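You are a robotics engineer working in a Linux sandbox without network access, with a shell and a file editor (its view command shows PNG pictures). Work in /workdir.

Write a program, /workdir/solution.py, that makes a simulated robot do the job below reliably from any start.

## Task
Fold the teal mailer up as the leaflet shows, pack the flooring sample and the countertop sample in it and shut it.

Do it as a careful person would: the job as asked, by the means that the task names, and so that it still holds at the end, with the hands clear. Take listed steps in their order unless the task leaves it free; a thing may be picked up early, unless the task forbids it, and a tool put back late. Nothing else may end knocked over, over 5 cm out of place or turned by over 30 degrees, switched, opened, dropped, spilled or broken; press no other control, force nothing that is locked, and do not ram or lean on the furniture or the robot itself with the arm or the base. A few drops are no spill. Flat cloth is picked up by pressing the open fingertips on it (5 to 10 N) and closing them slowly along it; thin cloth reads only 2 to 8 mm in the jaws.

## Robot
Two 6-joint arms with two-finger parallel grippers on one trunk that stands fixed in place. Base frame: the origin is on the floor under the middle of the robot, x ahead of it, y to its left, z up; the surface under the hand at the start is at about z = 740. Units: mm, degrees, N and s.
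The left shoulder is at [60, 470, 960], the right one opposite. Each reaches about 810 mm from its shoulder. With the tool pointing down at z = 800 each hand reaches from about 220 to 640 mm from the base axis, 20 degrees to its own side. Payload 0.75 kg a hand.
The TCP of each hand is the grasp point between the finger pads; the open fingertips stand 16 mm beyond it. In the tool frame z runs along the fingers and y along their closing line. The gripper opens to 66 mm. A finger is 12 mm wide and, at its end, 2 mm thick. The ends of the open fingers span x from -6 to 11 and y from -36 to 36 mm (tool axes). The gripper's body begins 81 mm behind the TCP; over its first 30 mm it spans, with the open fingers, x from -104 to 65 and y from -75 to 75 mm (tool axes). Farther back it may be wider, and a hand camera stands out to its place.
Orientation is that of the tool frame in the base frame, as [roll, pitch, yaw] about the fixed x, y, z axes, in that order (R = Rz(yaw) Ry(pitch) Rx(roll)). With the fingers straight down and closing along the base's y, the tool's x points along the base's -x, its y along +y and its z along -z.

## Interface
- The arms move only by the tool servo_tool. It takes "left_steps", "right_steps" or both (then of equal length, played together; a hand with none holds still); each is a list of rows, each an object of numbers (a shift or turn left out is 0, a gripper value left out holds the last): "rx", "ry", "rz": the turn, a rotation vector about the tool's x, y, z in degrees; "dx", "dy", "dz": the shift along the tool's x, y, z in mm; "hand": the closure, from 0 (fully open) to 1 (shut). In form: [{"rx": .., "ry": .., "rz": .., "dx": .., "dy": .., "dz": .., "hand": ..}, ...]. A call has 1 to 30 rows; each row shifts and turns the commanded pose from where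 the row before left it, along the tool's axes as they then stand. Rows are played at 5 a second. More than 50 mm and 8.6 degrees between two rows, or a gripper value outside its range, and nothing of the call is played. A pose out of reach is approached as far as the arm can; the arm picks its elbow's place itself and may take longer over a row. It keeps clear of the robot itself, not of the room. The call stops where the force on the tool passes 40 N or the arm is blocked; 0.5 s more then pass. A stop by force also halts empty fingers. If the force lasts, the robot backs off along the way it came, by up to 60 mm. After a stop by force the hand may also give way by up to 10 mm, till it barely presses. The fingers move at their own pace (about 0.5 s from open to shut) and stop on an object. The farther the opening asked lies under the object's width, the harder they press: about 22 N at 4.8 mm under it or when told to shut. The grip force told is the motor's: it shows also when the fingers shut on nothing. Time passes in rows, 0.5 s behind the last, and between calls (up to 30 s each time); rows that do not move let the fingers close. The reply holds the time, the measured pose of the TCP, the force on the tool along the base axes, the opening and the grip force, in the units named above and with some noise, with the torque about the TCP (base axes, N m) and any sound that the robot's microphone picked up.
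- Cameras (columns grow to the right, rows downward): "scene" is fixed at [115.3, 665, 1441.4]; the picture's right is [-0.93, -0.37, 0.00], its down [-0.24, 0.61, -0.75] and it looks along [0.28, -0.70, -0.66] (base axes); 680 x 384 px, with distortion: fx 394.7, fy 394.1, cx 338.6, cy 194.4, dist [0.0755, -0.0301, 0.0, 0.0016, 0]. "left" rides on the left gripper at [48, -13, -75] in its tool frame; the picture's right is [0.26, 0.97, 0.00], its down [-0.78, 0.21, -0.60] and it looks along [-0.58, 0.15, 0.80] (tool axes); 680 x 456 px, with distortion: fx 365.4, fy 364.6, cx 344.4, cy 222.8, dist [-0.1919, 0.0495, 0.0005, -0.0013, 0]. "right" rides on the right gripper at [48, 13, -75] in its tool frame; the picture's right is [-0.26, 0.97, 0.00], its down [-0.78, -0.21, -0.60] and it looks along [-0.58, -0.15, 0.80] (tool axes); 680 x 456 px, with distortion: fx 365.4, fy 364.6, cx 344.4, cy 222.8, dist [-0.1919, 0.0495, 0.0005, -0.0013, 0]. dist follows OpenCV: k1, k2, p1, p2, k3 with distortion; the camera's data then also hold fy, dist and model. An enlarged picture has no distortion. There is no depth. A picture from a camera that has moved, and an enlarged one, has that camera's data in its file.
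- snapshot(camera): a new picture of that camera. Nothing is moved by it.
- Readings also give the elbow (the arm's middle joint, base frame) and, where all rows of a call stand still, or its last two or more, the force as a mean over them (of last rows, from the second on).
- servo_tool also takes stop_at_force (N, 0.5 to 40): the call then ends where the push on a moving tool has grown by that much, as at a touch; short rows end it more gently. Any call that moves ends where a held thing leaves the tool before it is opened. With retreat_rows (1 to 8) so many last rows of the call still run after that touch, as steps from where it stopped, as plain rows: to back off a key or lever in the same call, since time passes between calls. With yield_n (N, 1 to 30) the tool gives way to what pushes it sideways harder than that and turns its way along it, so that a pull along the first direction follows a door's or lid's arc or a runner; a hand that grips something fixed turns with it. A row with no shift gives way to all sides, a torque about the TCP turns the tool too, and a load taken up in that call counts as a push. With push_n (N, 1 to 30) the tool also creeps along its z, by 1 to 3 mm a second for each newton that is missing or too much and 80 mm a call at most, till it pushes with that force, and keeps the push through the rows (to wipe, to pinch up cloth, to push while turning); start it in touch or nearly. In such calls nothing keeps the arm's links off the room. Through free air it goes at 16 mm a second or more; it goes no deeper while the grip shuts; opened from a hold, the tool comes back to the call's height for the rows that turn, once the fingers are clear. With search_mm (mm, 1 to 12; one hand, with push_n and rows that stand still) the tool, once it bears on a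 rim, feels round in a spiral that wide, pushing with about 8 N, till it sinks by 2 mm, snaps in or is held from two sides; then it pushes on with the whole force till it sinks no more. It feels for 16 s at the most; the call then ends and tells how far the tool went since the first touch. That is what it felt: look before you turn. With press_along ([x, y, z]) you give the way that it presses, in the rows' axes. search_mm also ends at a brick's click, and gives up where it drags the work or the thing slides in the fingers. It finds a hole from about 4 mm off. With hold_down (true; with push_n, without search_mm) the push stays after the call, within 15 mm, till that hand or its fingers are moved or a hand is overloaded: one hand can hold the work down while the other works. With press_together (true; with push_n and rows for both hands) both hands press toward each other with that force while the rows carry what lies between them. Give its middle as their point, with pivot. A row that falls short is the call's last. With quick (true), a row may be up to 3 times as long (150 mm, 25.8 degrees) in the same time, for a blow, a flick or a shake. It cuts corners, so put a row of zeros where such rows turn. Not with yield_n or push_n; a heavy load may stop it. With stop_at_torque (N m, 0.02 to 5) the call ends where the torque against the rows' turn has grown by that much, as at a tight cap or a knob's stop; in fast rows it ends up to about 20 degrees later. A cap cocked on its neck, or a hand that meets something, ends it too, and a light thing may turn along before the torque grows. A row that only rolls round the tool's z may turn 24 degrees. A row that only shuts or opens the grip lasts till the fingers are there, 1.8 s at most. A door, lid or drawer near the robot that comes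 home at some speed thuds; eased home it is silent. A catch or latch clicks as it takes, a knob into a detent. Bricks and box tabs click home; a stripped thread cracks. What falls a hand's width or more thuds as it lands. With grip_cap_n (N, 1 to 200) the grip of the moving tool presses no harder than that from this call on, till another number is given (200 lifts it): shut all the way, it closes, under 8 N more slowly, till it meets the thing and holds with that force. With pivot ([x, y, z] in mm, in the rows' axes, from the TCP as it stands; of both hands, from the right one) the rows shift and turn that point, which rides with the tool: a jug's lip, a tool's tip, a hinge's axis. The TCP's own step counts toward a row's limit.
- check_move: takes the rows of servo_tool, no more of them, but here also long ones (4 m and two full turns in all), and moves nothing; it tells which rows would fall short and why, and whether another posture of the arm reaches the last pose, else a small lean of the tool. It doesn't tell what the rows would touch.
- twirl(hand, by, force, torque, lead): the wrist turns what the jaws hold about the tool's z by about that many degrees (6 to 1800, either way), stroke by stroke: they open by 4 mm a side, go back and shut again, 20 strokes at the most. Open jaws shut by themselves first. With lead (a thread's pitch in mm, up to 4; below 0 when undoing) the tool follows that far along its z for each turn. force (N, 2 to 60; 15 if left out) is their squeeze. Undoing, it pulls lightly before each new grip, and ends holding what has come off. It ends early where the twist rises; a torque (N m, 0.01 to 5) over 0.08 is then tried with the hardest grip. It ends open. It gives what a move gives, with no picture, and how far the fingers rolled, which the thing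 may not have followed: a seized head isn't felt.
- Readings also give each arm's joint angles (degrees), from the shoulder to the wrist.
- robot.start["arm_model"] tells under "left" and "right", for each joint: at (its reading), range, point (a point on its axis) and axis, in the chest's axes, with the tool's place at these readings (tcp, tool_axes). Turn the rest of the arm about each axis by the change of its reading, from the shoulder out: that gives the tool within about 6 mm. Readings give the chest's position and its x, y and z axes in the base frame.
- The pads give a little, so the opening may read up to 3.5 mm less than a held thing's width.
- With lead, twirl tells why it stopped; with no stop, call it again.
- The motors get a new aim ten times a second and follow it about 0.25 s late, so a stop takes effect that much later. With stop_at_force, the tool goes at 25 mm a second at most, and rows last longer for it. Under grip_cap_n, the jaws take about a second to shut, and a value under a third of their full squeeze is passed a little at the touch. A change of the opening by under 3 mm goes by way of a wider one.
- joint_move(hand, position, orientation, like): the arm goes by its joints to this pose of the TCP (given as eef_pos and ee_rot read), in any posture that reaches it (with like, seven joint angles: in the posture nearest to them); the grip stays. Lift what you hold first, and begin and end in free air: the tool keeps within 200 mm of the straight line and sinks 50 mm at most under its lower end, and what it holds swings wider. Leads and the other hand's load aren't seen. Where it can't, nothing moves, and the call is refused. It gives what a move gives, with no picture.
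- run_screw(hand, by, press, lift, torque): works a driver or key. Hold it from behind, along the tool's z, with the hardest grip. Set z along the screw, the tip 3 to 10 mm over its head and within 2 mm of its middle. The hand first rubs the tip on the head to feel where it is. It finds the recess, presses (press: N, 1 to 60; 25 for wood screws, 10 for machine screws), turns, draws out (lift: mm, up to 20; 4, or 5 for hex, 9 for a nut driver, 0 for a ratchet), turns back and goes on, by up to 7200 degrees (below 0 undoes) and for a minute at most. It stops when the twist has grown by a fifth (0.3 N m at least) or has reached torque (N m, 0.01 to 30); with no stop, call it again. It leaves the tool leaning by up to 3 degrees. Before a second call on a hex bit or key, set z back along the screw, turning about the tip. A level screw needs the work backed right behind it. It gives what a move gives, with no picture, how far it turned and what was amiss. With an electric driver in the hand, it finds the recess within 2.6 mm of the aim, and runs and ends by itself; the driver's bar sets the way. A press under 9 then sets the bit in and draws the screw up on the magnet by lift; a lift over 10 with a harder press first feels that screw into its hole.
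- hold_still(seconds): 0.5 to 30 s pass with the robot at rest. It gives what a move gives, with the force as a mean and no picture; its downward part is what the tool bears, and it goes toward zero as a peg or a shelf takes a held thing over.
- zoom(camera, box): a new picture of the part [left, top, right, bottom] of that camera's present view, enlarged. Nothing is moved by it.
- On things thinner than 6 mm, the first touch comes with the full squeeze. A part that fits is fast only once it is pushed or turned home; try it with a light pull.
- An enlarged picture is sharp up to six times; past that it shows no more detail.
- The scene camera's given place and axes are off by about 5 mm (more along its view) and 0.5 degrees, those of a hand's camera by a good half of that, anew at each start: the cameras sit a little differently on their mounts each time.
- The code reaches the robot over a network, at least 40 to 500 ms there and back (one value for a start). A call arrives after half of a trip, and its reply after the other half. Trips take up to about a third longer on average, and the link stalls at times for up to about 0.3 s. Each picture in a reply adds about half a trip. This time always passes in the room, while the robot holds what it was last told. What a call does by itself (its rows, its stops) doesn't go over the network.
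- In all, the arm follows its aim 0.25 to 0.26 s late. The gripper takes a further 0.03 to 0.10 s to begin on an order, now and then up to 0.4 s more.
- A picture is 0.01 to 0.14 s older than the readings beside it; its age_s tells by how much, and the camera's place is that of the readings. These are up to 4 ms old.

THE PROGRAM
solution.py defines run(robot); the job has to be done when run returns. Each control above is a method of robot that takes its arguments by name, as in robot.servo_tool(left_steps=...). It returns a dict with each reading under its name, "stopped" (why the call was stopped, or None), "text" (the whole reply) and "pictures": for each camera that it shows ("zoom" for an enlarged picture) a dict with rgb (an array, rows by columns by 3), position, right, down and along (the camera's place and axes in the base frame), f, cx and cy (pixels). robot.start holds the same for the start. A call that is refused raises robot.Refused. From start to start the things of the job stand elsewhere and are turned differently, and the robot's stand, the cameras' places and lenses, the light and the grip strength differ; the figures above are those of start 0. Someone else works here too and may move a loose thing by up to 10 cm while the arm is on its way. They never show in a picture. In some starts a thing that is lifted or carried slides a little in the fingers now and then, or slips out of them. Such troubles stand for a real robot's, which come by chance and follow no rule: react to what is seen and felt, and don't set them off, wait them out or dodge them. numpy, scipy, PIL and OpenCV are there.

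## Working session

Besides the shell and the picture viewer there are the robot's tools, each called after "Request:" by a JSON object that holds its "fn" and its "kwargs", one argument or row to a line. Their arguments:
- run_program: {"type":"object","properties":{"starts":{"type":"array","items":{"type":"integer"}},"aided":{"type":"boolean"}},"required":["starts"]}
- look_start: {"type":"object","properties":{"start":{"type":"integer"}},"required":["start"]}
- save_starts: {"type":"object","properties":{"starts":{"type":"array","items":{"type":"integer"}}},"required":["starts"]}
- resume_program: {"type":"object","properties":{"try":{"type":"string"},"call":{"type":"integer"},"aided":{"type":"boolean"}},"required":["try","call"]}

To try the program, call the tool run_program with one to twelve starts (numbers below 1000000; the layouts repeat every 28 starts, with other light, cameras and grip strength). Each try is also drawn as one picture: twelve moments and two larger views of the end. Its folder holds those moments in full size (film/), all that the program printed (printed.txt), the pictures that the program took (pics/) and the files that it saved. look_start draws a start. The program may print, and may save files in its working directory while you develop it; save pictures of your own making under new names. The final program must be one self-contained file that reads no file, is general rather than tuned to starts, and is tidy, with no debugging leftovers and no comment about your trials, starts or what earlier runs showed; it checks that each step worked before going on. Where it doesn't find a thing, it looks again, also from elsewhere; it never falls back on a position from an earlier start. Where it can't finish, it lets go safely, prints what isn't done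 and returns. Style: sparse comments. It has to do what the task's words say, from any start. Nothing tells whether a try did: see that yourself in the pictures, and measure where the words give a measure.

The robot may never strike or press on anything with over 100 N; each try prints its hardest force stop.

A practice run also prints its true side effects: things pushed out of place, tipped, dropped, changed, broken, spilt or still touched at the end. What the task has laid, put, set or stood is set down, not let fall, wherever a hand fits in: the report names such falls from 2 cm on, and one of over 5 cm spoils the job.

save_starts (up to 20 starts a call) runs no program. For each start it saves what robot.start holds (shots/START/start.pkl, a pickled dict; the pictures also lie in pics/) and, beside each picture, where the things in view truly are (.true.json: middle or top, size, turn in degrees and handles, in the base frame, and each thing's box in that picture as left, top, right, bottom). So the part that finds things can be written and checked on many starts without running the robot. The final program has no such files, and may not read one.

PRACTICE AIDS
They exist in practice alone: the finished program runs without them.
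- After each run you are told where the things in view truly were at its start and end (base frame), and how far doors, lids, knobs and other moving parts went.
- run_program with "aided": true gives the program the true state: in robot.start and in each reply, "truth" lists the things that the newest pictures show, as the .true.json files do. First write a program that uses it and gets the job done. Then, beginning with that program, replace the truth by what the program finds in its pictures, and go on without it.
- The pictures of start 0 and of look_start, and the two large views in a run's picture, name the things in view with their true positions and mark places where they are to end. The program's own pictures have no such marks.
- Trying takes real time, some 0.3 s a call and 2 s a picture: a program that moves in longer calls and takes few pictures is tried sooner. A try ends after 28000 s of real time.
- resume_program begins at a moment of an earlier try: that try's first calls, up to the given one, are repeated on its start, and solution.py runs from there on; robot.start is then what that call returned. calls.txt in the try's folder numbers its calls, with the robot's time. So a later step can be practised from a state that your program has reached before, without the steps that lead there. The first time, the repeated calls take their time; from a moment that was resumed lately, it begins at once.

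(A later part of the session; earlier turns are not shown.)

Request:
{"fn": "run_program", "kwargs": {
  "starts": [58,62,66,68,69,75,85,88,89,91,92,93],
  "aided": true
}}

```text
start 58: the program ran to its end; ended at 2152 s after 1038 calls; force stops 0; side effects: none; picture: runs/085_start58/film.png
truly, at the start (base frame, mm): teal mailer middle [341.0, -97.0, 741.0], turned -91.0 degrees; flooring sample middle [419.0, -410.0, 748.0], turned 38.0 degrees; teal mailer inside top [345.0, -97.0, 743.0], turned -91.0 degrees; countertop sample middle [379.0, 246.0, 748.0], turned -151.0 degrees; teal mailer left inner wall middle [343.0, 100.0, 741.0], turned to 0.0 degrees (shut 90.0, open 0.0); teal mailer left wall top middle [342.0, 65.0, 741.0], turned to 0.0 degrees (shut 90.0, open 0.0); teal mailer left outer wall middle [342.0, 29.0, 741.0], turned to -0.0 degrees (shut 90.0, open 0.0); teal mailer right wall top middle [339.0, -259.0, 741.0], turned to 0.0 degrees (shut 90.0, open 0.0); teal mailer right outer wall middle [339.0, -223.0, 741.0], turned to -0.0 degrees (shut 90.0, open 0.0); teal mailer right inner wall middle [339.0, -294.0, 741.0], turned to 0.0 degrees (shut 90.0, open 0.0); teal mailer left back ear middle [430.0, 17.0, 741.0], turned to 0.0 degrees (shut 90.0, open 0.0); teal mailer left front ear middle [254.0, 19.0, 741.0], turned to -0.0 degrees (shut 90.0, open 0.0); teal mailer right front ear middle [252.0, -211.0, 741.0], turned to -0.0 degrees (shut 90.0, open 0.0); teal mailer right back ear middle [427.0, -213.0, 741.0], turned to 0.0 degrees (shut 90.0, open 0.0); teal mailer left lid wing middle [518.0, 7.0, 741.0], turned to 0.0 degrees (shut 90.0, open 0.0); teal mailer front wall middle [252.0,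 -96.0, 741.0], turned to 0.0 degrees (shut 90.0, open 0.0)
truly, at the end (base frame, mm): teal mailer middle [354.0, 1.0, 741.0], turned -90.0 degrees; model steps middle [345.0, 435.0, 748.0], turned -90.0 degrees; model bed middle [260.0, 415.0, 753.0], turned -90.0 degrees; model roof middle [475.0, 475.0, 763.0], turned -88.0 degrees; model sofa middle [255.0, 490.0, 752.0], turned -90.0 degrees; model porch middle [335.0, 525.0, 758.0], turned -90.0 degrees; teal mailer right wall top middle [354.0, -90.0, 807.0], turned to 88.0 degrees (shut 90.0, open 0.0); teal mailer left wall top middle [354.0, 91.0, 807.0], turned to 88.5 degrees (shut 90.0, open 0.0); teal mailer right outer wall middle [354.0, -93.0, 774.0], turned to 89.6 degrees (shut 90.0, open 0.0); teal mailer left outer wall middle [354.0, 94.0, 774.0], turned to 89.6 degrees (shut 90.0, open 0.0); teal mailer right inner wall middle [354.0, -86.0, 775.0], turned to 91.3 degrees (shut 90.0, open 0.0); teal mailer left inner wall middle [354.0, 87.0, 775.0], turned to 90.9 degrees (shut 90.0, open 0.0); teal mailer right lid wing middle [357.0, -77.0, 781.0], turned to 100.1 degrees (shut 90.0, open 0.0); teal mailer left lid wing middle [357.0, 79.0, 781.0], turned to 99.2 degrees (shut 90.0, open 0.0); model tree middle [420.0, 600.0, 769.0], turned -90.0 degrees; model kitchen counter middle [254.0, 580.0, 756.0], turned -90.0 degrees
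truly, parts that move: teal mailer left inner wall turns from 90 (shut) to 0 (open) degrees: 0 at the start, 0 to 109.3 on the way, 90.9 at the end; teal mailer left wall top turns from 90 (shut) to 0 (open) degrees: 0 at the start, -0.5 to 94.7 on the way, 88.5 at the end; teal mailer left outer wall turns from 90 (shut) to 0 (open) degrees: -0 at the start, -0.1 to 90.9 on the way, 89.6 at the end; teal mailer right wall top turns from 90 (shut) to 0 (open) degrees: 0 at the start, -0.4 to 98.2 on the way, 88 at the end; teal mailer right outer wall turns from 90 (shut) to 0 (open) degrees: -0 at the start, -0.1 to 90.8 on the way, 89.6 at the end; teal mailer right inner wall turns from 90 (shut) to 0 (open) degrees: 0 at the start, 0 to 107.7 on the way, 91.3 at the end; teal mailer left back ear turns from 90 (shut) to 0 (open) degrees: 0 at the start, 0 to 172 on the way, 89.5 at the end; teal mailer left front ear turns from 90 (shut) to 0 (open) degrees: -0 at the start, -56.2 to 172 on the way, 89.5 at the end
forced shut failure
real 3750 t 2150

start 62: the program ran to its end; ended at 1921 s after 988 calls; force stops 0; side effects: none; picture: runs/085_start62/film.png
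truly, at the start (base frame, mm): teal mailer middle [307.0, 96.0, 741.0], turned -101.0 degrees; flooring sample middle [481.0, -273.0, 748.0], turned -179.0 degrees; teal mailer inside top [311.0, 95.0, 743.0], turned -101.0 degrees; countertop sample middle [512.0, 276.0, 748.0], turned 131.0 degrees; teal mailer right back ear middle [371.0, -34.0, 741.0], turned to 0.0 degrees (shut 90.0, open 0.0); teal mailer right wall top middle [276.0, -63.0, 741.0], turned to 0.0 degrees (shut 90.0, open 0.0); teal mailer right outer wall middle [283.0, -28.0, 741.0], turned to -0.0 degrees (shut 90.0, open 0.0); teal mailer right inner wall middle [269.0, -97.0, 741.0], turned to 0.0 degrees (shut 90.0, open 0.0); teal mailer right lid wing middle [460.0, -42.0, 741.0], turned to 0.0 degrees (shut 90.0, open 0.0); teal mailer back wall middle [395.0, 79.0, 741.0], turned to -0.0 degrees (shut 90.0, open 0.0); teal mailer right front ear middle [199.0, 0.0, 741.0], turned to -0.0 degrees (shut 90.0, open 0.0); teal mailer left outer wall middle [332.0, 220.0, 741.0], turned to -0.0 degrees (shut 90.0, open 0.0); teal mailer left wall top middle [339.0, 255.0, 741.0], turned to 0.0 degrees (shut 90.0, open 0.0); teal mailer left inner wall middle [345.0, 289.0, 741.0], turned to 0.0 degrees (shut 90.0, open 0.0); teal mailer left back ear middle [415.0, 192.0, 741.0], turned to 0.0 degrees (shut 90.0, open 0.0); teal mailer lid middle [480.0, 62.0, 741.0], turned to -0.0 degrees (shut 90.0, open 0.0)
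truly, at the end (base frame, mm): teal mailer middle [359.0, 8.0, 741.0], turned -92.0 degrees; teal mailer left wall top middle [362.0, 98.0, 807.0], turned to 88.3 degrees (shut 90.0, open 0.0); teal mailer right wall top middle [357.0, -82.0, 807.0], turned to 88.4 degrees (shut 90.0, open 0.0); teal mailer left outer wall middle [362.0, 102.0, 774.0], turned to 89.6 degrees (shut 90.0, open 0.0); teal mailer left inner wall middle [362.0, 95.0, 775.0], turned to 91.0 degrees (shut 90.0, open 0.0); teal mailer left lid wing middle [364.0, 87.0, 781.0], turned to 97.1 degrees (shut 90.0, open 0.0); teal mailer right outer wall middle [357.0, -85.0, 774.0], turned to 89.6 degrees (shut 90.0, open 0.0); teal mailer right inner wall middle [357.0, -78.0, 775.0], turned to 91.0 degrees (shut 90.0, open 0.0); teal mailer right lid wing middle [360.0, -70.0, 781.0], turned to 99.4 degrees (shut 90.0, open 0.0); model steps middle [345.0, 585.0, 748.0], turned -90.0 degrees; model bed middle [260.0, 565.0, 753.0], turned -90.0 degrees; teal mailer lid middle [362.0, 8.0, 805.0], turned to 92.2 degrees (shut 90.0, open 0.0); model roof middle [475.0, 625.0, 763.0], turned -88.0 degrees; teal mailer tuck flap middle [307.0, 10.0, 775.0], turned to 87.4 degrees (shut 90.0, open 0.0); teal mailer back wall middle [416.0, 7.0, 774.0], turned to 89.3 degrees (shut 90.0, open 0.0); teal mailer front wall middle [304.0, 10.0, 774.0], turned to 91.2 degrees (shut 90.0, open 0.0)
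truly, parts that move: teal mailer right back ear turns from 90 (shut) to 0 (open) degrees: 0 at the start, 0 to 172 on the way, 89.5 at the end; teal mailer right wall top turns from 90 (shut) to 0 (open) degrees: 0 at the start, -0.3 to 98 on the way, 88.4 at the end; teal mailer right outer wall turns from 90 (shut) to 0 (open) degrees: -0 at the start, -0.2 to 90.9 on the way, 89.6 at the end; teal mailer right inner wall turns from 90 (shut) to 0 (open) degrees: 0 at the start, -0.1 to 108.3 on the way, 91 at the end; teal mailer right lid wing turns from 90 (shut) to 0 (open) degrees: 0 at the start, 0 to 169.5 on the way, 99.4 at the end; teal mailer back wall turns from 90 (shut) to 0 (open) degrees: -0 at the start, -0.2 to 90.9 on the way, 89.3 at the end; teal mailer right front ear turns from 90 (shut) to 0 (open) degrees: -0 at the start, -49.9 to 172 on the way, 89.5 at the end; teal mailer left outer wall turns from 90 (shut) to 0 (open) degrees: -0 at the start, -0.1 to 90.9 on the way, 89.6 at the end
forced shut failure
real 3351 t 1920

start 66: the program ran to its end; ended at 1410 s after 808 calls; force stops 1, the hardest at 40 N; side effects: none; picture: runs/085_start66/film.png
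truly, at the start (base frame, mm): teal mailer middle [366.0, -87.0, 741.0], turned -110.0 degrees; flooring sample middle [309.0, -405.0, 748.0], turned 111.0 degrees; teal mailer inside top [370.0, -89.0, 743.0], turned -110.0 degrees; countertop sample middle [348.0, 295.0, 748.0], turned 149.0 degrees; teal mailer right back ear middle [410.0, -225.0, 741.0], turned to 0.0 degrees (shut 90.0, open 0.0); teal mailer right inner wall middle [300.0, -273.0, 741.0], turned to 0.0 degrees (shut 90.0, open 0.0); teal mailer right wall top middle [312.0, -240.0, 741.0], turned to 0.0 degrees (shut 90.0, open 0.0); teal mailer right outer wall middle [324.0, -206.0, 741.0], turned to -0.0 degrees (shut 90.0, open 0.0); teal mailer right lid wing middle [497.0, -246.0, 741.0], turned to 0.0 degrees (shut 90.0, open 0.0); teal mailer left front ear middle [322.0, 50.0, 741.0], turned to -0.0 degrees (shut 90.0, open 0.0); teal mailer back wall middle [450.0, -117.0, 741.0], turned to -0.0 degrees (shut 90.0, open 0.0); teal mailer right front ear middle [245.0, -167.0, 741.0], turned to -0.0 degrees (shut 90.0, open 0.0); teal mailer lid middle [532.0, -146.0, 741.0], turned to -0.0 degrees (shut 90.0, open 0.0); teal mailer front wall middle [283.0, -58.0, 741.0], turned to 0.0 degrees (shut 90.0, open 0.0); teal mailer left outer wall middle [408.0, 31.0, 741.0], turned to -0.0 degrees (shut 90.0, open 0.0); teal mailer left wall top middle [420.0, 65.0, 741.0], turned to 0.0 degrees (shut 90.0, open 0.0)
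truly, at the end (base frame, mm): teal mailer middle [346.0, 0.0, 741.0], turned -96.0 degrees; model bed middle [310.0, 415.0, 753.0], turned -90.0 degrees; model steps middle [395.0, 435.0, 748.0], turned -90.0 degrees; model sofa middle [305.0, 490.0, 752.0], turned -90.0 degrees; model porch middle [385.0, 525.0, 758.0], turned -90.0 degrees; teal mailer right wall top middle [336.0, -89.0, 806.0], turned to 92.0 degrees (shut 90.0, open 0.0); teal mailer left wall top middle [357.0, 90.0, 806.0], turned to 93.3 degrees (shut 90.0, open 0.0); model roof middle [525.0, 475.0, 763.0], turned -88.0 degrees; teal mailer right outer wall middle [336.0, -93.0, 774.0], turned to 89.6 degrees (shut 90.0, open 0.0); teal mailer left outer wall middle [357.0, 93.0, 774.0], turned to 89.6 degrees (shut 90.0, open 0.0); teal mailer right inner wall middle [337.0, -86.0, 774.0], turned to 87.4 degrees (shut 90.0, open 0.0); teal mailer right lid wing middle [341.0, -78.0, 781.0], turned to 98.3 degrees (shut 90.0, open 0.0); teal mailer left inner wall middle [356.0, 86.0, 774.0], turned to 86.1 degrees (shut 90.0, open 0.0); teal mailer left lid wing middle [358.0, 79.0, 780.0], turned to 96.0 degrees (shut 90.0, open 0.0); model kitchen counter middle [305.0, 580.0, 756.0], turned -90.0 degrees; model bathtub middle [385.0, 600.0, 749.0], turned -90.0 degrees
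truly, parts that move: teal mailer right back ear turns from 90 (shut) to 0 (open) degrees: 0 at the start, 0 to 172 on the way, 89.5 at the end; teal mailer right inner wall turns from 90 (shut) to 0 (open) degrees: 0 at the start, -0.2 to 109.2 on the way, 87.4 at the end; teal mailer right wall top turns from 90 (shut) to 0 (open) degrees: 0 at the start, -0.4 to 98.8 on the way, 92 at the end; teal mailer right outer wall turns from 90 (shut) to 0 (open) degrees: -0 at the start, -0.2 to 90.7 on the way, 89.6 at the end; teal mailer right lid wing turns from 90 (shut) to 0 (open) degrees: 0 at the start, 0 to 169.7 on the way, 98.3 at the end; teal mailer left front ear turns from 90 (shut) to 0 (open) degrees: -0 at the start, -48 to 172 on the way, 89.5 at the end; teal mailer back wall turns from 90 (shut) to 0 (open) degrees: -0 at the start, -0.3 to 92.4 on the way, 89.3 at the end; teal mailer right front ear turns from 90 (shut) to 0 (open) degrees: -0 at the start, -48 to 172 on the way, 89.5 at the end
real 2489 t 1409

start 68: the program ran to its end; ended at 1451 s after 755 calls; force stops 0; side effects: none; picture: runs/085_start68/film.png
truly, at the start (base frame, mm): teal mailer middle [322.0, -44.0, 741.0], turned -92.0 degrees; flooring sample middle [402.0, -410.0, 748.0], turned -54.0 degrees; teal mailer inside top [326.0, -45.0, 743.0], turned -92.0 degrees; countertop sample middle [360.0, 273.0, 748.0], turned 92.0 degrees; teal mailer left back ear middle [412.0, 68.0, 741.0], turned to 0.0 degrees (shut 90.0, open 0.0); teal mailer left wall top middle [326.0, 117.0, 741.0], turned to 0.0 degrees (shut 90.0, open 0.0); teal mailer left inner wall middle [327.0, 153.0, 741.0], turned to 0.0 degrees (shut 90.0, open 0.0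); teal mailer left outer wall middle [325.0, 82.0, 741.0], turned to -0.0 degrees (shut 90.0, open 0.0); teal mailer right wall top middle [317.0, -206.0, 741.0], turned to 0.0 degrees (shut 90.0, open 0.0); teal mailer right inner wall middle [316.0, -241.0, 741.0], turned to 0.0 degrees (shut 90.0, open 0.0); teal mailer right outer wall middle [318.0, -170.0, 741.0], turned to -0.0 degrees (shut 90.0, open 0.0); teal mailer right back ear middle [406.0, -162.0, 741.0], turned to 0.0 degrees (shut 90.0, open 0.0); teal mailer left lid wing middle [501.0, 56.0, 741.0], turned to 0.0 degrees (shut 90.0, open 0.0); teal mailer right front ear middle [231.0, -157.0, 741.0], turned to -0.0 degrees (shut 90.0, open 0.0); teal mailer left front ear middle [237.0, 73.0, 741.0], turned to -0.0 degrees (shut 90.0, open 0.0); teal mailer right lid wing middle [495.0, -155.0, 741.0], turned to 0.0 degrees (shut 90.0, open 0.0)
truly, at the end (base frame, mm): teal mailer middle [350.0, 1.0, 741.0], turned -92.0 degrees; model steps middle [345.0, 435.0, 748.0], turned -90.0 degrees; model bed middle [260.0, 415.0, 753.0], turned -90.0 degrees; model roof middle [475.0, 475.0, 763.0], turned -88.0 degrees; model sofa middle [255.0, 490.0, 752.0], turned -90.0 degrees; model porch middle [335.0, 525.0, 758.0], turned -90.0 degrees; teal mailer left wall top middle [353.0, 92.0, 806.0], turned to 92.3 degrees (shut 90.0, open 0.0); teal mailer right wall top middle [347.0, -89.0, 806.0], turned to 91.5 degrees (shut 90.0, open 0.0); teal mailer left outer wall middle [353.0, 95.0, 774.0], turned to 89.6 degrees (shut 90.0, open 0.0); teal mailer right outer wall middle [347.0, -92.0, 774.0], turned to 89.6 degrees (shut 90.0, open 0.0); teal mailer left inner wall middle [353.0,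 88.0, 774.0], turned to 87.1 degrees (shut 90.0, open 0.0); teal mailer right inner wall middle [347.0, -85.0, 774.0], turned to 87.9 degrees (shut 90.0, open 0.0); teal mailer left lid wing middle [356.0, 80.0, 780.0], turned to 96.9 degrees (shut 90.0, open 0.0); teal mailer right lid wing middle [351.0, -79.0, 780.0], turned to 94.3 degrees (shut 90.0, open 0.0); model tree middle [420.0, 600.0, 769.0], turned -90.0 degrees; model kitchen counter middle [255.0, 580.0, 756.0], turned -90.0 degrees
truly, parts that move: teal mailer left back ear turns from 90 (shut) to 0 (open) degrees: 0 at the start, 0 to 172 on the way, 89.5 at the end; teal mailer left wall top turns from 90 (shut) to 0 (open) degrees: 0 at the start, -0.4 to 94.1 on the way, 92.3 at the end; teal mailer left inner wall turns from 90 (shut) to 0 (open) degrees: 0 at the start, 0 to 109.2 on the way, 87.1 at the end; teal mailer left outer wall turns from 90 (shut) to 0 (open) degrees: -0 at the start, -0.2 to 91 on the way, 89.6 at the end; teal mailer right wall top turns from 90 (shut) to 0 (open) degrees: 0 at the start, -0.3 to 98.1 on the way, 91.5 at the end; teal mailer right inner wall turns from 90 (shut) to 0 (open) degrees: 0 at the start, 0 to 109.8 on the way, 87.9 at the end; teal mailer right outer wall turns from 90 (shut) to 0 (open) degrees: -0 at the start, -0.2 to 90.7 on the way, 89.6 at the end; teal mailer right back ear turns from 90 (shut) to 0 (open) degrees: 0 at the start, 0 to 172 on the way, 89.5 at the end
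real 2528 t 1449

start 69: the program ran to its end; ended at 1833 s after 1013 calls; force stops 0; side effects: none; picture: runs/085_start69/film.png
truly, at the start (base frame, mm): teal mailer middle [360.0, -5.0, 741.0], turned -123.0 degrees; flooring sample middle [360.0, -343.0, 748.0], turned 90.0 degrees; teal mailer inside top [363.0, -7.0, 743.0], turned -123.0 degrees; countertop sample middle [363.0, 391.0, 748.0], turned 24.0 degrees; teal mailer left front ear middle [350.0, 139.0, 741.0], turned to -0.0 degrees (shut 90.0, open 0.0); teal mailer left wall top middle [449.0, 130.0, 741.0], turned to 0.0 degrees (shut 90.0, open 0.0); teal mailer left outer wall middle [429.0, 100.0, 741.0], turned to -0.0 degrees (shut 90.0, open 0.0); teal mailer left inner wall middle [468.0, 160.0, 741.0], turned to 0.0 degrees (shut 90.0, open 0.0); teal mailer front wall middle [286.0, 44.0, 741.0], turned to 0.0 degrees (shut 90.0, open 0.0); teal mailer left back ear middle [496.0, 43.0, 741.0], turned to 0.0 degrees (shut 90.0, open 0.0); teal mailer right wall top middle [271.0, -140.0, 741.0], turned to 0.0 degrees (shut 90.0, open 0.0); teal mailer right back ear middle [370.0, -149.0, 741.0], turned to 0.0 degrees (shut 90.0, open 0.0); teal mailer right outer wall middle [290.0, -110.0, 741.0], turned to -0.0 degrees (shut 90.0, open 0.0); teal mailer right inner wall middle [251.0, -169.0, 741.0], turned to 0.0 degrees (shut 90.0, open 0.0); teal mailer back wall middle [434.0, -54.0, 741.0], turned to -0.0 degrees (shut 90.0, open 0.0); teal mailer right lid wing middle [449.0, -190.0, 741.0], turned to 0.0 degrees (shut 90.0, open 0.0)
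truly, at the end (base frame, mm): teal mailer middle [356.0, 0.0, 741.0], turned -97.0 degrees; model steps middle [345.0, 485.0, 748.0], turned -90.0 degrees; model bed middle [260.0, 465.0, 753.0], turned -90.0 degrees; teal mailer left wall top middle [367.0, 90.0, 806.0], turned to 91.6 degrees (shut 90.0, open 0.0); teal mailer right wall top middle [346.0, -89.0, 806.0], turned to 90.9 degrees (shut 90.0, open 0.0); teal mailer left outer wall middle [367.0, 93.0, 774.0], turned to 89.6 degrees (shut 90.0, open 0.0); model roof middle [475.0, 525.0, 763.0], turned -88.0 degrees; teal mailer left inner wall middle [366.0, 86.0, 774.0], turned to 87.7 degrees (shut 90.0, open 0.0); teal mailer right outer wall middle [346.0, -93.0, 774.0], turned to 89.6 degrees (shut 90.0, open 0.0); teal mailer left lid wing middle [368.0, 77.0, 781.0], turned to 101.3 degrees (shut 90.0, open 0.0); teal mailer right inner wall middle [347.0, -86.0, 774.0], turned to 88.4 degrees (shut 90.0, open 0.0); model sofa middle [255.0, 540.0, 752.0], turned -90.0 degrees; teal mailer right lid wing middle [351.0, -77.0, 781.0], turned to 100.9 degrees (shut 90.0, open 0.0); model porch middle [335.0, 575.0, 758.0], turned -90.0 degrees; teal mailer lid middle [359.0, 0.0, 804.0], turned to 92.8 degrees (shut 90.0, open 0.0); model tree middle [420.0, 650.0, 769.0], turned -90.0 degrees
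truly, parts that move: teal mailer left front ear turns from 90 (shut) to 0 (open) degrees: -0 at the start, -40.6 to 172 on the way, 89.5 at the end; teal mailer left wall top turns from 90 (shut) to 0 (open) degrees: 0 at the start, -0.3 to 94.1 on the way, 91.6 at the end; teal mailer left outer wall turns from 90 (shut) to 0 (open) degrees: -0 at the start, -0.2 to 90.9 on the way, 89.6 at the end; teal mailer left inner wall turns from 90 (shut) to 0 (open) degrees: 0 at the start, 0 to 109.4 on the way, 87.7 at the end; teal mailer front wall turns from 90 (shut) to 0 (open) degrees: 0 at the start, 0 to 150.1 on the way, 91.2 at the end; teal mailer left back ear turns from 90 (shut) to 0 (open) degrees: 0 at the start, 0 to 172 on the way, 89.5 at the end; teal mailer right wall top turns from 90 (shut) to 0 (open) degrees: 0 at the start, -0.3 to 98.1 on the way, 90.9 at the end; teal mailer right back ear turns from 90 (shut) to 0 (open) degrees: 0 at the start, 0 to 172 on the way, 89.5 at the end
forced shut failure
real 3278 t 1832

start 75: the program ran to its end; ended at 1672 s after 891 calls; force stops 0; side effects: none; picture: runs/085_start75/film.png
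truly, at the start (base frame, mm): teal mailer middle [255.0, -82.0, 741.0], turned -111.0 degrees; flooring sample middle [455.0, -344.0, 748.0], turned 153.0 degrees; teal mailer inside top [258.0, -84.0, 743.0], turned -111.0 degrees; countertop sample middle [350.0, 317.0, 748.0], turned 77.0 degrees; teal mailer right lid wing middle [381.0, -245.0, 741.0], turned to 0.0 degrees (shut 90.0, open 0.0); teal mailer right back ear middle [295.0, -221.0, 741.0], turned to 0.0 degrees (shut 90.0, open 0.0); teal mailer left outer wall middle [300.0, 35.0, 741.0], turned to -0.0 degrees (shut 90.0, open 0.0); teal mailer left wall top middle [313.0, 69.0, 741.0], turned to 0.0 degrees (shut 90.0, open 0.0); teal mailer left inner wall middle [325.0, 102.0, 741.0], turned to 0.0 degrees (shut 90.0, open 0.0); teal mailer left front ear middle [214.0, 57.0, 741.0], turned to -0.0 degrees (shut 90.0, open 0.0); teal mailer lid middle [419.0, -146.0, 741.0], turned to -0.0 degrees (shut 90.0, open 0.0); teal mailer back wall middle [338.0, -114.0, 741.0], turned to -0.0 degrees (shut 90.0, open 0.0); teal mailer left back ear middle [378.0, -6.0, 741.0], turned to 0.0 degrees (shut 90.0, open 0.0); teal mailer right outer wall middle [209.0, -200.0, 741.0], turned to -0.0 degrees (shut 90.0, open 0.0); teal mailer right wall top middle [196.0, -233.0, 741.0], turned to 0.0 degrees (shut 90.0, open 0.0); teal mailer tuck flap middle [497.0, -176.0, 741.0], turned to -0.0 degrees (shut 90.0, open 0.0)
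truly, at the end (base frame, mm): teal mailer middle [351.0, -3.0, 741.0], turned -93.0 degrees; model steps middle [295.0, 435.0, 748.0], turned -90.0 degrees; model roof middle [425.0, 475.0, 763.0], turned -88.0 degrees; model bed middle [210.0, 415.0, 753.0], turned -90.0 degrees; teal mailer left wall top middle [356.0, 87.0, 807.0], turned to 89.0 degrees (shut 90.0, open 0.0); teal mailer right wall top middle [346.0, -93.0, 807.0], turned to 89.0 degrees (shut 90.0, open 0.0); model porch middle [285.0, 525.0, 758.0], turned -90.0 degrees; model sofa middle [205.0, 490.0, 752.0], turned -90.0 degrees; teal mailer left outer wall middle [356.0, 90.0, 774.0], turned to 89.6 degrees (shut 90.0, open 0.0); teal mailer right outer wall middle [346.0, -96.0, 774.0], turned to 89.6 degrees (shut 90.0, open 0.0); teal mailer left inner wall middle [356.0, 83.0, 775.0], turned to 90.4 degrees (shut 90.0, open 0.0); teal mailer right inner wall middle [347.0, -89.0, 775.0], turned to 90.4 degrees (shut 90.0, open 0.0); teal mailer left lid wing middle [359.0, 74.0, 781.0], turned to 101.9 degrees (shut 90.0, open 0.0); teal mailer right lid wing middle [350.0, -82.0, 781.0], turned to 96.5 degrees (shut 90.0, open 0.0); model tree middle [370.0, 600.0, 769.0], turned -90.0 degrees; model tree middle [450.0, 600.0, 769.0], turned -90.0 degrees
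truly, parts that move: teal mailer right lid wing turns from 90 (shut) to 0 (open) degrees: 0 at the start, 0 to 165.4 on the way, 96.5 at the end; teal mailer right back ear turns from 90 (shut) to 0 (open) degrees: 0 at the start, 0 to 172 on the way, 89.5 at the end; teal mailer left outer wall turns from 90 (shut) to 0 (open) degrees: -0 at the start, -0.2 to 91 on the way, 89.6 at the end; teal mailer left wall top turns from 90 (shut) to 0 (open) degrees: 0 at the start, -0.4 to 94.9 on the way, 89 at the end; teal mailer left inner wall turns from 90 (shut) to 0 (open) degrees: 0 at the start, 0 to 109.5 on the way, 90.4 at the end; teal mailer left front ear turns from 90 (shut) to 0 (open) degrees: -0 at the start, -49.8 to 172 on the way, 89.5 at the end; teal mailer lid turns from 90 (shut) to 0 (open) degrees: -0 at the start, -61.4 to 98.4 on the way, 92.7 at the end; teal mailer back wall turns from 90 (shut) to 0 (open) degrees: -0 at the start, -0.3 to 92.4 on the way, 89.3 at the end
forced shut failure
real 2989 t 1671

start 85: the program ran to its end; ended at 1293 s after 747 calls; force stops 0; side effects: none; picture: runs/085_start85/film.png
truly, at the start (base frame, mm): teal mailer middle [296.0, 4.0, 741.0], turned -89.0 degrees; flooring sample middle [421.0, -326.0, 748.0], turned 71.0 degrees; teal mailer inside top [300.0, 4.0, 743.0], turned -89.0 degrees; countertop sample middle [317.0, 360.0, 748.0], turned 180.0 degrees; teal mailer right wall top middle [298.0, -158.0, 741.0], turned to 0.0 degrees (shut 90.0, open 0.0); teal mailer right outer wall middle [297.0, -122.0, 741.0], turned to -0.0 degrees (shut 90.0, open 0.0); teal mailer right inner wall middle [298.0, -193.0, 741.0], turned to 0.0 degrees (shut 90.0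, open 0.0); teal mailer right back ear middle [385.0, -110.0, 741.0], turned to 0.0 degrees (shut 90.0, open 0.0); teal mailer left outer wall middle [295.0, 130.0, 741.0], turned to -0.0 degrees (shut 90.0, open 0.0); teal mailer left wall top middle [295.0, 166.0, 741.0], turned to 0.0 degrees (shut 90.0, open 0.0); teal mailer left back ear middle [383.0, 120.0, 741.0], turned to 0.0 degrees (shut 90.0, open 0.0); teal mailer left inner wall middle [295.0, 201.0, 741.0], turned to 0.0 degrees (shut 90.0, open 0.0); teal mailer left front ear middle [208.0, 118.0, 741.0], turned to -0.0 degrees (shut 90.0, open 0.0); teal mailer right lid wing middle [474.0, -101.0, 741.0], turned to 0.0 degrees (shut 90.0, open 0.0); teal mailer back wall middle [386.0, 5.0, 741.0], turned to -0.0 degrees (shut 90.0, open 0.0); teal mailer left lid wing middle [472.0, 111.0, 741.0], turned to 0.0 degrees (shut 90.0, open 0.0)
truly, at the end (base frame, mm): teal mailer middle [338.0, -4.0, 741.0], turned -98.0 degrees; teal mailer left wall top middle [350.0, 86.0, 806.0], turned to 93.3 degrees (shut 90.0, open 0.0); teal mailer right wall top middle [326.0, -93.0, 806.0], turned to 91.9 degrees (shut 90.0, open 0.0); model steps middle [295.0, 535.0, 748.0], turned -90.0 degrees; teal mailer left outer wall middle [351.0, 89.0, 774.0], turned to 89.6 degrees (shut 90.0, open 0.0); teal mailer left inner wall middle [350.0, 82.0, 774.0], turned to 86.1 degrees (shut 90.0, open 0.0); teal mailer left lid wing middle [352.0, 76.0, 780.0], turned to 93.3 degrees (shut 90.0, open 0.0); teal mailer right outer wall middle [326.0, -96.0, 774.0], turned to 89.6 degrees (shut 90.0, open 0.0); model bed middle [210.0, 515.0, 753.0], turned -90.0 degrees; teal mailer right inner wall middle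 [327.0, -89.0, 774.0], turned to 87.5 degrees (shut 90.0, open 0.0); teal mailer right lid wing middle [331.0, -83.0, 780.0], turned to 94.9 degrees (shut 90.0, open 0.0); model roof middle [425.0, 575.0, 763.0], turned -88.0 degrees; model sofa middle [205.0, 590.0, 752.0], turned -90.0 degrees; teal mailer lid middle [341.0, -4.0, 804.0], turned to 93.0 degrees (shut 90.0, open 0.0); model porch middle [285.0, 625.0, 758.0], turned -90.0 degrees; teal mailer front wall middle [283.0, 4.0, 774.0], turned to 91.2 degrees (shut 90.0, open 0.0)
truly, parts that move: teal mailer right wall top turns from 90 (shut) to 0 (open) degrees: 0 at the start, -0.3 to 99 on the way, 91.9 at the end; teal mailer right outer wall turns from 90 (shut) to 0 (open) degrees: -0 at the start, -0.2 to 90.8 on the way, 89.6 at the end; teal mailer right inner wall turns from 90 (shut) to 0 (open) degrees: 0 at the start, 0 to 99.8 on the way, 87.5 at the end; teal mailer right back ear turns from 90 (shut) to 0 (open) degrees: 0 at the start, 0 to 172 on the way, 89.5 at the end; teal mailer left outer wall turns from 90 (shut) to 0 (open) degrees: -0 at the start, -0.2 to 91 on the way, 89.6 at the end; teal mailer left wall top turns from 90 (shut) to 0 (open) degrees: 0 at the start, -0.4 to 94.1 on the way, 93.3 at the end; teal mailer left back ear turns from 90 (shut) to 0 (open) degrees: 0 at the start, 0 to 172 on the way, 89.5 at the end; teal mailer left inner wall turns from 90 (shut) to 0 (open) degrees: 0 at the start, 0 to 103.4 on the way, 86.1 at the end
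real 2308 t 1292

start 88: the program ran to its end; ended at 1420 s after 786 calls; force stops 0; side effects: none; picture: runs/085_start88/film.png
truly, at the start (base frame, mm): teal mailer middle [339.0, 38.0, 741.0], turned -89.0 degrees; flooring sample middle [428.0, -337.0, 748.0], turned 99.0 degrees; teal mailer inside top [343.0, 38.0, 743.0], turned -89.0 degrees; countertop sample middle [332.0, 350.0, 748.0], turned 54.0 degrees; teal mailer right outer wall middle [341.0, -88.0, 741.0], turned to -0.0 degrees (shut 90.0, open 0.0); teal mailer right wall top middle [341.0, -123.0, 741.0], turned to 0.0 degrees (shut 90.0, open 0.0); teal mailer right inner wall middle [342.0, -159.0, 741.0], turned to 0.0 degrees (shut 90.0, open 0.0); teal mailer right back ear middle [428.0, -75.0, 741.0], turned to 0.0 degrees (shut 90.0, open 0.0); teal mailer right front ear middle [253.0, -78.0, 741.0], turned to -0.0 degrees (shut 90.0, open 0.0); teal mailer back wall middle [428.0, 40.0, 741.0], turned to -0.0 degrees (shut 90.0, open 0.0); teal mailer front wall middle [250.0, 37.0, 741.0], turned to 0.0 degrees (shut 90.0, open 0.0); teal mailer left outer wall middle [337.0, 164.0, 741.0], turned to -0.0 degrees (shut 90.0, open 0.0); teal mailer right lid wing middle [517.0, -65.0, 741.0], turned to 0.0 degrees (shut 90.0, open 0.0); teal mailer left wall top middle [337.0, 200.0, 741.0], turned to 0.0 degrees (shut 90.0, open 0.0); teal mailer left front ear middle [250.0, 152.0, 741.0], turned to -0.0 degrees (shut 90.0, open 0.0); teal mailer left inner wall middle [336.0, 236.0, 741.0], turned to 0.0 degrees (shut 90.0, open 0.0)
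truly, at the end (base frame, mm): teal mailer middle [348.0, -5.0, 741.0], turned -97.0 degrees; teal mailer right wall top middle [338.0, -94.0, 807.0], turned to 90.0 degrees (shut 90.0, open 0.0); teal mailer left wall top middle [359.0, 85.0, 806.0], turned to 91.4 degrees (shut 90.0, open 0.0); model steps middle [345.0, 535.0, 748.0], turned -90.0 degrees; model bed middle [260.0, 515.0, 753.0], turned -90.0 degrees; teal mailer right outer wall middle [337.0, -98.0, 774.0], turned to 89.6 degrees (shut 90.0, open 0.0); teal mailer right inner wall middle [338.0, -90.0, 775.0], turned to 89.4 degrees (shut 90.0, open 0.0); teal mailer left outer wall middle [359.0, 88.0, 774.0], turned to 89.6 degrees (shut 90.0, open 0.0); teal mailer right lid wing middle [341.0, -83.0, 780.0], turned to 97.4 degrees (shut 90.0, open 0.0); teal mailer left inner wall middle [358.0, 81.0, 774.0], turned to 88.0 degrees (shut 90.0, open 0.0); teal mailer left lid wing middle [360.0, 76.0, 780.0], turned to 92.4 degrees (shut 90.0, open 0.0); model roof middle [475.0, 575.0, 763.0], turned -88.0 degrees; model sofa middle [255.0, 590.0, 752.0], turned -90.0 degrees; model porch middle [335.0, 625.0, 758.0], turned -90.0 degrees; teal mailer lid middle [349.0, -5.0, 804.0], turned to 92.0 degrees (shut 90.0, open 0.0); teal mailer back wall middle [404.0, -11.0, 774.0], turned to 90.4 degrees (shut 90.0, open 0.0)
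truly, parts that move: teal mailer right outer wall turns from 90 (shut) to 0 (open) degrees: -0 at the start, -0.2 to 90.8 on the way, 89.6 at the end; teal mailer right wall top turns from 90 (shut) to 0 (open) degrees: 0 at the start, -0.2 to 98.2 on the way, 90 at the end; teal mailer right inner wall turns from 90 (shut) to 0 (open) degrees: 0 at the start, 0 to 109.1 on the way, 89.4 at the end; teal mailer right back ear turns from 90 (shut) to 0 (open) degrees: 0 at the start, -0.3 to 172 on the way, 89.5 at the end; teal mailer right front ear turns from 90 (shut) to 0 (open) degrees: -0 at the start, -50.9 to 172 on the way, 89.5 at the end; teal mailer back wall turns from 90 (shut) to 0 (open) degrees: -0 at the start, -0.3 to 92.4 on the way, 90.4 at the end; teal mailer front wall turns from 90 (shut) to 0 (open) degrees: 0 at the start, 0 to 152.8 on the way, 90 at the end; teal mailer left outer wall turns from 90 (shut) to 0 (open) degrees: -0 at the start, -0.2 to 91 on the way, 89.6 at the end
real 2507 t 1419

start 89: the program ran to its end; ended at 1697 s after 1021 calls; force stops 2, the hardest at 47 N; side effects: none; picture: runs/085_start89/film.png
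truly, at the start (base frame, mm): teal mailer middle [279.0, 18.0, 741.0], turned -74.0 degrees; flooring sample middle [258.0, -291.0, 748.0], turned -12.0 degrees; teal mailer inside top [283.0, 19.0, 743.0], turned -74.0 degrees; countertop sample middle [266.0, 419.0, 748.0], turned 51.0 degrees; teal mailer right back ear middle [395.0, -69.0, 741.0], turned to 0.0 degrees (shut 90.0, open 0.0); teal mailer right wall top middle [323.0, -138.0, 741.0], turned to 0.0 degrees (shut 90.0, open 0.0); teal mailer right outer wall middle [313.0, -103.0, 741.0], turned to -0.0 degrees (shut 90.0, open 0.0); teal mailer right inner wall middle [332.0, -172.0, 741.0], turned to 0.0 degrees (shut 90.0, open 0.0); teal mailer right lid wing middle [478.0, -37.0, 741.0], turned to 0.0 degrees (shut 90.0, open 0.0); teal mailer back wall middle [365.0, 42.0, 741.0], turned to -0.0 degrees (shut 90.0, open 0.0); teal mailer right front ear middle [226.0, -116.0, 741.0], turned to -0.0 degrees (shut 90.0, open 0.0); teal mailer lid middle [449.0, 65.0, 741.0], turned to -0.0 degrees (shut 90.0, open 0.0); teal mailer front wall middle [194.0, -6.0, 741.0], turned to 0.0 degrees (shut 90.0, open 0.0); teal mailer tuck flap middle [530.0, 88.0, 741.0], turned to -0.0 degrees (shut 90.0, open 0.0); teal mailer left lid wing middle [421.0, 168.0, 741.0], turned to 0.0 degrees (shut 90.0, open 0.0); teal mailer left back ear middle [333.0, 152.0, 741.0], turned to 0.0 degrees (shut 90.0, open 0.0)
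truly, at the end (base frame, mm): teal mailer middle [342.0, 4.0, 741.0], turned -96.0 degrees; teal mailer left wall top middle [352.0, 94.0, 807.0], turned to 90.3 degrees (shut 90.0, open 0.0); teal mailer right wall top middle [333.0, -86.0, 807.0], turned to 90.3 degrees (shut 90.0, open 0.0); model steps middle [295.0, 535.0, 748.0], turned -90.0 degrees; teal mailer left outer wall middle [352.0, 97.0, 774.0], turned to 89.6 degrees (shut 90.0, open 0.0); teal mailer left inner wall middle [351.0, 90.0, 774.0], turned to 89.0 degrees (shut 90.0, open 0.0); model bed middle [210.0, 515.0, 753.0], turned -90.0 degrees; teal mailer right outer wall middle [333.0, -89.0, 774.0], turned to 89.6 degrees (shut 90.0, open 0.0); teal mailer left lid wing middle [354.0, 82.0, 781.0], turned to 98.4 degrees (shut 90.0, open 0.0); teal mailer right inner wall middle [334.0, -82.0, 775.0], turned to 89.1 degrees (shut 90.0, open 0.0); teal mailer right lid wing middle [337.0, -74.0, 781.0], turned to 98.2 degrees (shut 90.0, open 0.0); model roof middle [425.0, 575.0, 763.0], turned -88.0 degrees; model sofa middle [205.0, 590.0, 752.0], turned -90.0 degrees; model porch middle [285.0, 625.0, 758.0], turned -90.0 degrees; teal mailer lid middle [345.0, 4.0, 805.0], turned to 92.7 degrees (shut 90.0, open 0.0); teal mailer tuck flap middle [290.0, 10.0, 774.0], turned to 86.8 degrees (shut 90.0, open 0.0)
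truly, parts that move: teal mailer right back ear turns from 90 (shut) to 0 (open) degrees: 0 at the start, 0 to 172 on the way, 89.5 at the end; teal mailer right wall top turns from 90 (shut) to 0 (open) degrees: 0 at the start, -0.4 to 98.1 on the way, 90.3 at the end; teal mailer right outer wall turns from 90 (shut) to 0 (open) degrees: -0 at the start, -0.2 to 90.7 on the way, 89.6 at the end; teal mailer right inner wall turns from 90 (shut) to 0 (open) degrees: 0 at the start, -0.1 to 107.9 on the way, 89.1 at the end; teal mailer right lid wing turns from 90 (shut) to 0 (open) degrees: 0 at the start, 0 to 167.9 on the way, 98.2 at the end; teal mailer back wall turns from 90 (shut) to 0 (open) degrees: -0 at the start, -0.5 to 91.6 on the way, 89.3 at the end; teal mailer right front ear turns from 90 (shut) to 0 (open) degrees: -0 at the start, -54.7 to 172 on the way, 89.5 at the end; teal mailer lid turns from 90 (shut) to 0 (open) degrees: -0 at the start, -60.3 to 98.2 on the way, 92.7 at the end
forced shut failure
real 3013 t 1696

start 91: the program ran to its end; ended at 1541 s after 881 calls; force stops 0; side effects: none; picture: runs/085_start91/film.png
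truly, at the start (base frame, mm): teal mailer middle [266.0, 39.0, 741.0], turned -65.0 degrees; flooring sample middle [365.0, -328.0, 748.0], turned -120.0 degrees; teal mailer inside top [270.0, 41.0, 743.0], turned -65.0 degrees; countertop sample middle [334.0, 384.0, 748.0], turned -114.0 degrees; teal mailer left lid wing middle [382.0, 209.0, 741.0], turned to 0.0 degrees (shut 90.0, open 0.0); teal mailer left back ear middle [298.0, 180.0, 741.0], turned to 0.0 degrees (shut 90.0, open 0.0); teal mailer lid middle [427.0, 113.0, 741.0], turned to -0.0 degrees (shut 90.0, open 0.0); teal mailer right outer wall middle [319.0, -75.0, 741.0], turned to -0.0 degrees (shut 90.0, open 0.0); teal mailer right front ear middle [234.0, -102.0, 741.0], turned to -0.0 degrees (shut 90.0, open 0.0); teal mailer back wall middle [347.0, 76.0, 741.0], turned to -0.0 degrees (shut 90.0, open 0.0); teal mailer right wall top middle [334.0, -108.0, 741.0], turned to 0.0 degrees (shut 90.0, open 0.0); teal mailer tuck flap middle [503.0, 148.0, 741.0], turned to -0.0 degrees (shut 90.0, open 0.0); teal mailer right inner wall middle [348.0, -140.0, 741.0], turned to 0.0 degrees (shut 90.0, open 0.0); teal mailer left outer wall middle [214.0, 154.0, 741.0], turned to -0.0 degrees (shut 90.0, open 0.0); teal mailer left wall top middle [199.0, 186.0, 741.0], turned to 0.0 degrees (shut 90.0, open 0.0); teal mailer front wall middle [186.0, 2.0, 741.0], turned to 0.0 degrees (shut 90.0, open 0.0)
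truly, at the end (base frame, mm): teal mailer middle [343.0, 2.0, 741.0], turned -95.0 degrees; teal mailer left wall top middle [351.0, 92.0, 806.0], turned to 90.8 degrees (shut 90.0, open 0.0); teal mailer right wall top middle [335.0, -88.0, 806.0], turned to 90.9 degrees (shut 90.0, open 0.0); model steps middle [295.0, 535.0, 748.0], turned -90.0 degrees; teal mailer left outer wall middle [352.0, 95.0, 774.0], turned to 89.6 degrees (shut 90.0, open 0.0); teal mailer right outer wall middle [335.0, -91.0, 774.0], turned to 89.6 degrees (shut 90.0, open 0.0); model bed middle [210.0, 515.0, 753.0], turned -90.0 degrees; teal mailer left inner wall middle [351.0, 88.0, 774.0], turned to 88.5 degrees (shut 90.0, open 0.0); teal mailer right inner wall middle [335.0, -84.0, 774.0], turned to 88.5 degrees (shut 90.0, open 0.0); teal mailer left lid wing middle [353.0, 79.0, 781.0], turned to 100.3 degrees (shut 90.0, open 0.0); teal mailer right lid wing middle [339.0, -75.0, 781.0], turned to 102.1 degrees (shut 90.0, open 0.0); model roof middle [425.0, 575.0, 763.0], turned -88.0 degrees; model sofa middle [205.0, 590.0, 752.0], turned -90.0 degrees; model porch middle [285.0, 625.0, 758.0], turned -90.0 degrees; teal mailer lid middle [345.0, 2.0, 804.0], turned to 92.9 degrees (shut 90.0, open 0.0); teal mailer back wall middle [400.0, -3.0, 774.0], turned to 89.3 degrees (shut 90.0, open 0.0)
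truly, parts that move: teal mailer left lid wing turns from 90 (shut) to 0 (open) degrees: 0 at the start, 0 to 169.6 on the way, 100.3 at the end; teal mailer left back ear turns from 90 (shut) to 0 (open) degrees: 0 at the start, 0 to 172 on the way, 89.5 at the end; teal mailer lid turns from 90 (shut) to 0 (open) degrees: -0 at the start, -60.3 to 98.2 on the way, 92.9 at the end; teal mailer right outer wall turns from 90 (shut) to 0 (open) degrees: -0 at the start, -0.2 to 90.7 on the way, 89.6 at the end; teal mailer right front ear turns from 90 (shut) to 0 (open) degrees: -0 at the start, -37.6 to 172 on the way, 89.6 at the end; teal mailer back wall turns from 90 (shut) to 0 (open) degrees: -0 at the start, -0.4 to 92.4 on the way, 89.3 at the end; teal mailer right wall top turns from 90 (shut) to 0 (open) degrees: 0 at the start, -0.1 to 98.3 on the way, 90.9 at the end; teal mailer tuck flap turns from 90 (shut) to 0 (open) degrees: -0 at the start, -3.7 to 112.3 on the way, 86.5 at the end
forced shut failure
real 2757 t 1541

start 92: the program ran to its end; ended at 1602 s after 916 calls; force stops 0; side effects: none; picture: runs/085_start92/film.png
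truly, at the start (base frame, mm): teal mailer middle [297.0, -21.0, 741.0], turned -98.0 degrees; flooring sample middle [379.0, -299.0, 748.0], turned -175.0 degrees; teal mailer inside top [301.0, -21.0, 743.0], turned -98.0 degrees; countertop sample middle [347.0, 301.0, 748.0], turned 83.0 degrees; teal mailer right back ear middle [367.0, -147.0, 741.0], turned to 0.0 degrees (shut 90.0, open 0.0); teal mailer right lid wing middle [456.0, -152.0, 741.0], turned to 0.0 degrees (shut 90.0, open 0.0); teal mailer right wall top middle [273.0, -181.0, 741.0], turned to 0.0 degrees (shut 90.0, open 0.0); teal mailer right outer wall middle [278.0, -145.0, 741.0], turned to -0.0 degrees (shut 90.0, open 0.0); teal mailer right inner wall middle [268.0, -216.0, 741.0], turned to 0.0 degrees (shut 90.0, open 0.0); teal mailer back wall middle [385.0, -34.0, 741.0], turned to -0.0 degrees (shut 90.0, open 0.0); teal mailer lid middle [472.0, -47.0, 741.0], turned to -0.0 degrees (shut 90.0, open 0.0); teal mailer right front ear middle [193.0, -122.0, 741.0], turned to -0.0 degrees (shut 90.0, open 0.0); teal mailer left front ear middle [227.0, 106.0, 741.0], turned to -0.0 degrees (shut 90.0, open 0.0); teal mailer left outer wall middle [316.0, 104.0, 741.0], turned to -0.0 degrees (shut 90.0, open 0.0); teal mailer left wall top middle [321.0, 139.0, 741.0], turned to 0.0 degrees (shut 90.0, open 0.0); teal mailer tuck flap middle [554.0, -59.0, 741.0], turned to -0.0 degrees (shut 90.0, open 0.0)
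truly, at the end (base frame, mm): teal mailer middle [331.0, 4.0, 741.0], turned -87.0 degrees; flooring sample middle [304.0, -6.0, 751.0], turned 89.0 degrees; teal mailer inside top [335.0, 4.0, 743.0], turned -87.0 degrees; countertop sample middle [306.0, 7.0, 767.0], turned 88.0 degrees; teal mailer left lid wing middle [376.0, 111.0, 862.0], turned to 18.8 degrees (shut 90.0, open 0.0); teal mailer right lid wing middle [369.0, -80.0, 863.0], turned to 81.2 degrees (shut 90.0, open 0.0); teal mailer left wall top middle [327.0, 94.0, 807.0], turned to 89.9 degrees (shut 90.0, open 0.0); teal mailer right wall top middle [336.0, -86.0, 807.0], turned to 90.3 degrees (shut 90.0, open 0.0); teal mailer left outer wall middle [326.0, 97.0, 774.0], turned to 89.6 degrees (shut 90.0, open 0.0); teal mailer right outer wall middle [336.0, -89.0, 774.0], turned to 89.6 degrees (shut 90.0, open 0.0); teal mailer right front ear middle [305.0, -88.0, 772.0], turned to 89.5 degrees (shut 90.0, open 0.0); teal mailer left inner wall middle [327.0, 90.0, 775.0], turned to 89.5 degrees (shut 90.0, open 0.0); teal mailer right inner wall middle [336.0, -82.0, 775.0], turned to 89.1 degrees (shut 90.0, open 0.0); teal mailer left front ear middle [296.0, 92.0, 772.0], turned to 89.5 degrees (shut 90.0, open 0.0); teal mailer right back ear middle [367.0, -84.0, 772.0], turned to 89.6 degrees (shut 90.0, open 0.0); teal mailer tuck flap middle [366.0, 6.0, 931.0], turned to 60.1 degrees (shut 90.0, open 0.0)
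truly, parts that move: teal mailer right back ear turns from 90 (shut) to 0 (open) degrees: 0 at the start, 0 to 172 on the way, 89.6 at the end; teal mailer right lid wing turns from 90 (shut) to 0 (open) degrees: 0 at the start, 0 to 165.2 on the way, 81.2 at the end; teal mailer right wall top turns from 90 (shut) to 0 (open) degrees: 0 at the start, -0.2 to 98.2 on the way, 90.3 at the end; teal mailer right outer wall turns from 90 (shut) to 0 (open) degrees: -0 at the start, -0.2 to 90.8 on the way, 89.6 at the end; teal mailer right inner wall turns from 90 (shut) to 0 (open) degrees: 0 at the start, 0 to 101.6 on the way, 89.1 at the end; teal mailer back wall turns from 90 (shut) to 0 (open) degrees: -0 at the start, -0.2 to 92.1 on the way, 91.2 at the end; teal mailer lid turns from 90 (shut) to 0 (open) degrees: -0 at the start, -60.2 to 25.3 on the way, -3.2 at the end; teal mailer right front ear turns from 90 (shut) to 0 (open) degrees: -0 at the start, -32 to 172 on the way, 89.5 at the end
FAILED left wing could not fold the left wing
real 2860 t 1602

start 93: the program ran to its end; ended at 1637 s after 883 calls; force stops 0; side effects: none; picture: runs/085_start93/film.png
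truly, at the start (base frame, mm): teal mailer middle [338.0, 37.0, 741.0], turned -122.0 degrees; flooring sample middle [397.0, -308.0, 748.0], turned 5.0 degrees; teal mailer inside top [341.0, 35.0, 743.0], turned -122.0 degrees; countertop sample middle [482.0, 334.0, 748.0], turned 132.0 degrees; teal mailer right outer wall middle [271.0, -70.0, 741.0], turned to -0.0 degrees (shut 90.0, open 0.0); teal mailer right wall top middle [253.0, -100.0, 741.0], turned to 0.0 degrees (shut 90.0, open 0.0); teal mailer right inner wall middle [234.0, -130.0, 741.0], turned to 0.0 degrees (shut 90.0, open 0.0); teal mailer right back ear middle [352.0, -107.0, 741.0], turned to 0.0 degrees (shut 90.0, open 0.0); teal mailer right front ear middle [203.0, -14.0, 741.0], turned to -0.0 degrees (shut 90.0, open 0.0); teal mailer left front ear middle [324.0, 181.0, 741.0], turned to -0.0 degrees (shut 90.0, open 0.0); teal mailer back wall middle [414.0, -10.0, 741.0], turned to -0.0 degrees (shut 90.0, open 0.0); teal mailer front wall middle [262.0, 84.0, 741.0], turned to 0.0 degrees (shut 90.0, open 0.0); teal mailer left outer wall middle [404.0, 144.0, 741.0], turned to -0.0 degrees (shut 90.0, open 0.0); teal mailer right lid wing middle [432.0, -146.0, 741.0], turned to 0.0 degrees (shut 90.0, open 0.0); teal mailer left wall top middle [423.0, 175.0, 741.0], turned to 0.0 degrees (shut 90.0, open 0.0); teal mailer left inner wall middle [442.0, 205.0, 741.0], turned to 0.0 degrees (shut 90.0, open 0.0)
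truly, at the end (base frame, mm): teal mailer middle [343.0, -1.0, 741.0], turned -95.0 degrees; teal mailer right wall top middle [335.0, -91.0, 806.0], turned to 92.1 degrees (shut 90.0, open 0.0); teal mailer left wall top middle [351.0, 89.0, 806.0], turned to 93.3 degrees (shut 90.0, open 0.0); teal mailer right outer wall middle [335.0, -94.0, 774.0], turned to 89.6 degrees (shut 90.0, open 0.0); teal mailer left outer wall middle [352.0, 92.0, 774.0], turned to 89.6 degrees (shut 90.0, open 0.0); teal mailer right lid wing middle [339.0, -83.0, 780.0], turned to 89.9 degrees (shut 90.0, open 0.0); teal mailer right inner wall middle [335.0, -87.0, 774.0], turned to 87.3 degrees (shut 90.0, open 0.0); teal mailer left inner wall middle [351.0, 85.0, 774.0], turned to 86.0 degrees (shut 90.0, open 0.0); teal mailer left lid wing middle [353.0, 77.0, 780.0], turned to 96.8 degrees (shut 90.0, open 0.0); model bed middle [260.0, 565.0, 753.0], turned -90.0 degrees; model steps middle [345.0, 585.0, 748.0], turned -90.0 degrees; teal mailer lid middle [346.0, -1.0, 804.0], turned to 93.0 degrees (shut 90.0, open 0.0); model roof middle [475.0, 625.0, 763.0], turned -88.0 degrees; teal mailer back wall middle [400.0, -6.0, 774.0], turned to 89.3 degrees (shut 90.0, open 0.0); model sofa middle [255.0, 640.0, 752.0], turned -90.0 degrees; teal mailer front wall middle [288.0, 4.0, 774.0], turned to 91.2 degrees (shut 90.0, open 0.0)
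truly, parts that move: teal mailer right outer wall turns from 90 (shut) to 0 (open) degrees: -0 at the start, -0.2 to 90.8 on the way, 89.6 at the end; teal mailer right wall top turns from 90 (shut) to 0 (open) degrees: 0 at the start, -0.4 to 98.1 on the way, 92.1 at the end; teal mailer right inner wall turns from 90 (shut) to 0 (open) degrees: 0 at the start, -0.2 to 109.6 on the way, 87.3 at the end; teal mailer right back ear turns from 90 (shut) to 0 (open) degrees: 0 at the start, 0 to 172 on the way, 89.5 at the end; teal mailer right front ear turns from 90 (shut) to 0 (open) degrees: -0 at the start, -50.7 to 172 on the way, 89.5 at the end; teal mailer left front ear turns from 90 (shut) to 0 (open) degrees: -0 at the start, -50.7 to 172 on the way, 89.5 at the end; teal mailer back wall turns from 90 (shut) to 0 (open) degrees: -0 at the start, -0.4 to 92.4 on the way, 89.3 at the end; teal mailer front wall turns from 90 (shut) to 0 (open) degrees: 0 at the start, 0 to 152.7 on the way, 91.2 at the end
real 2844 t 1635
```

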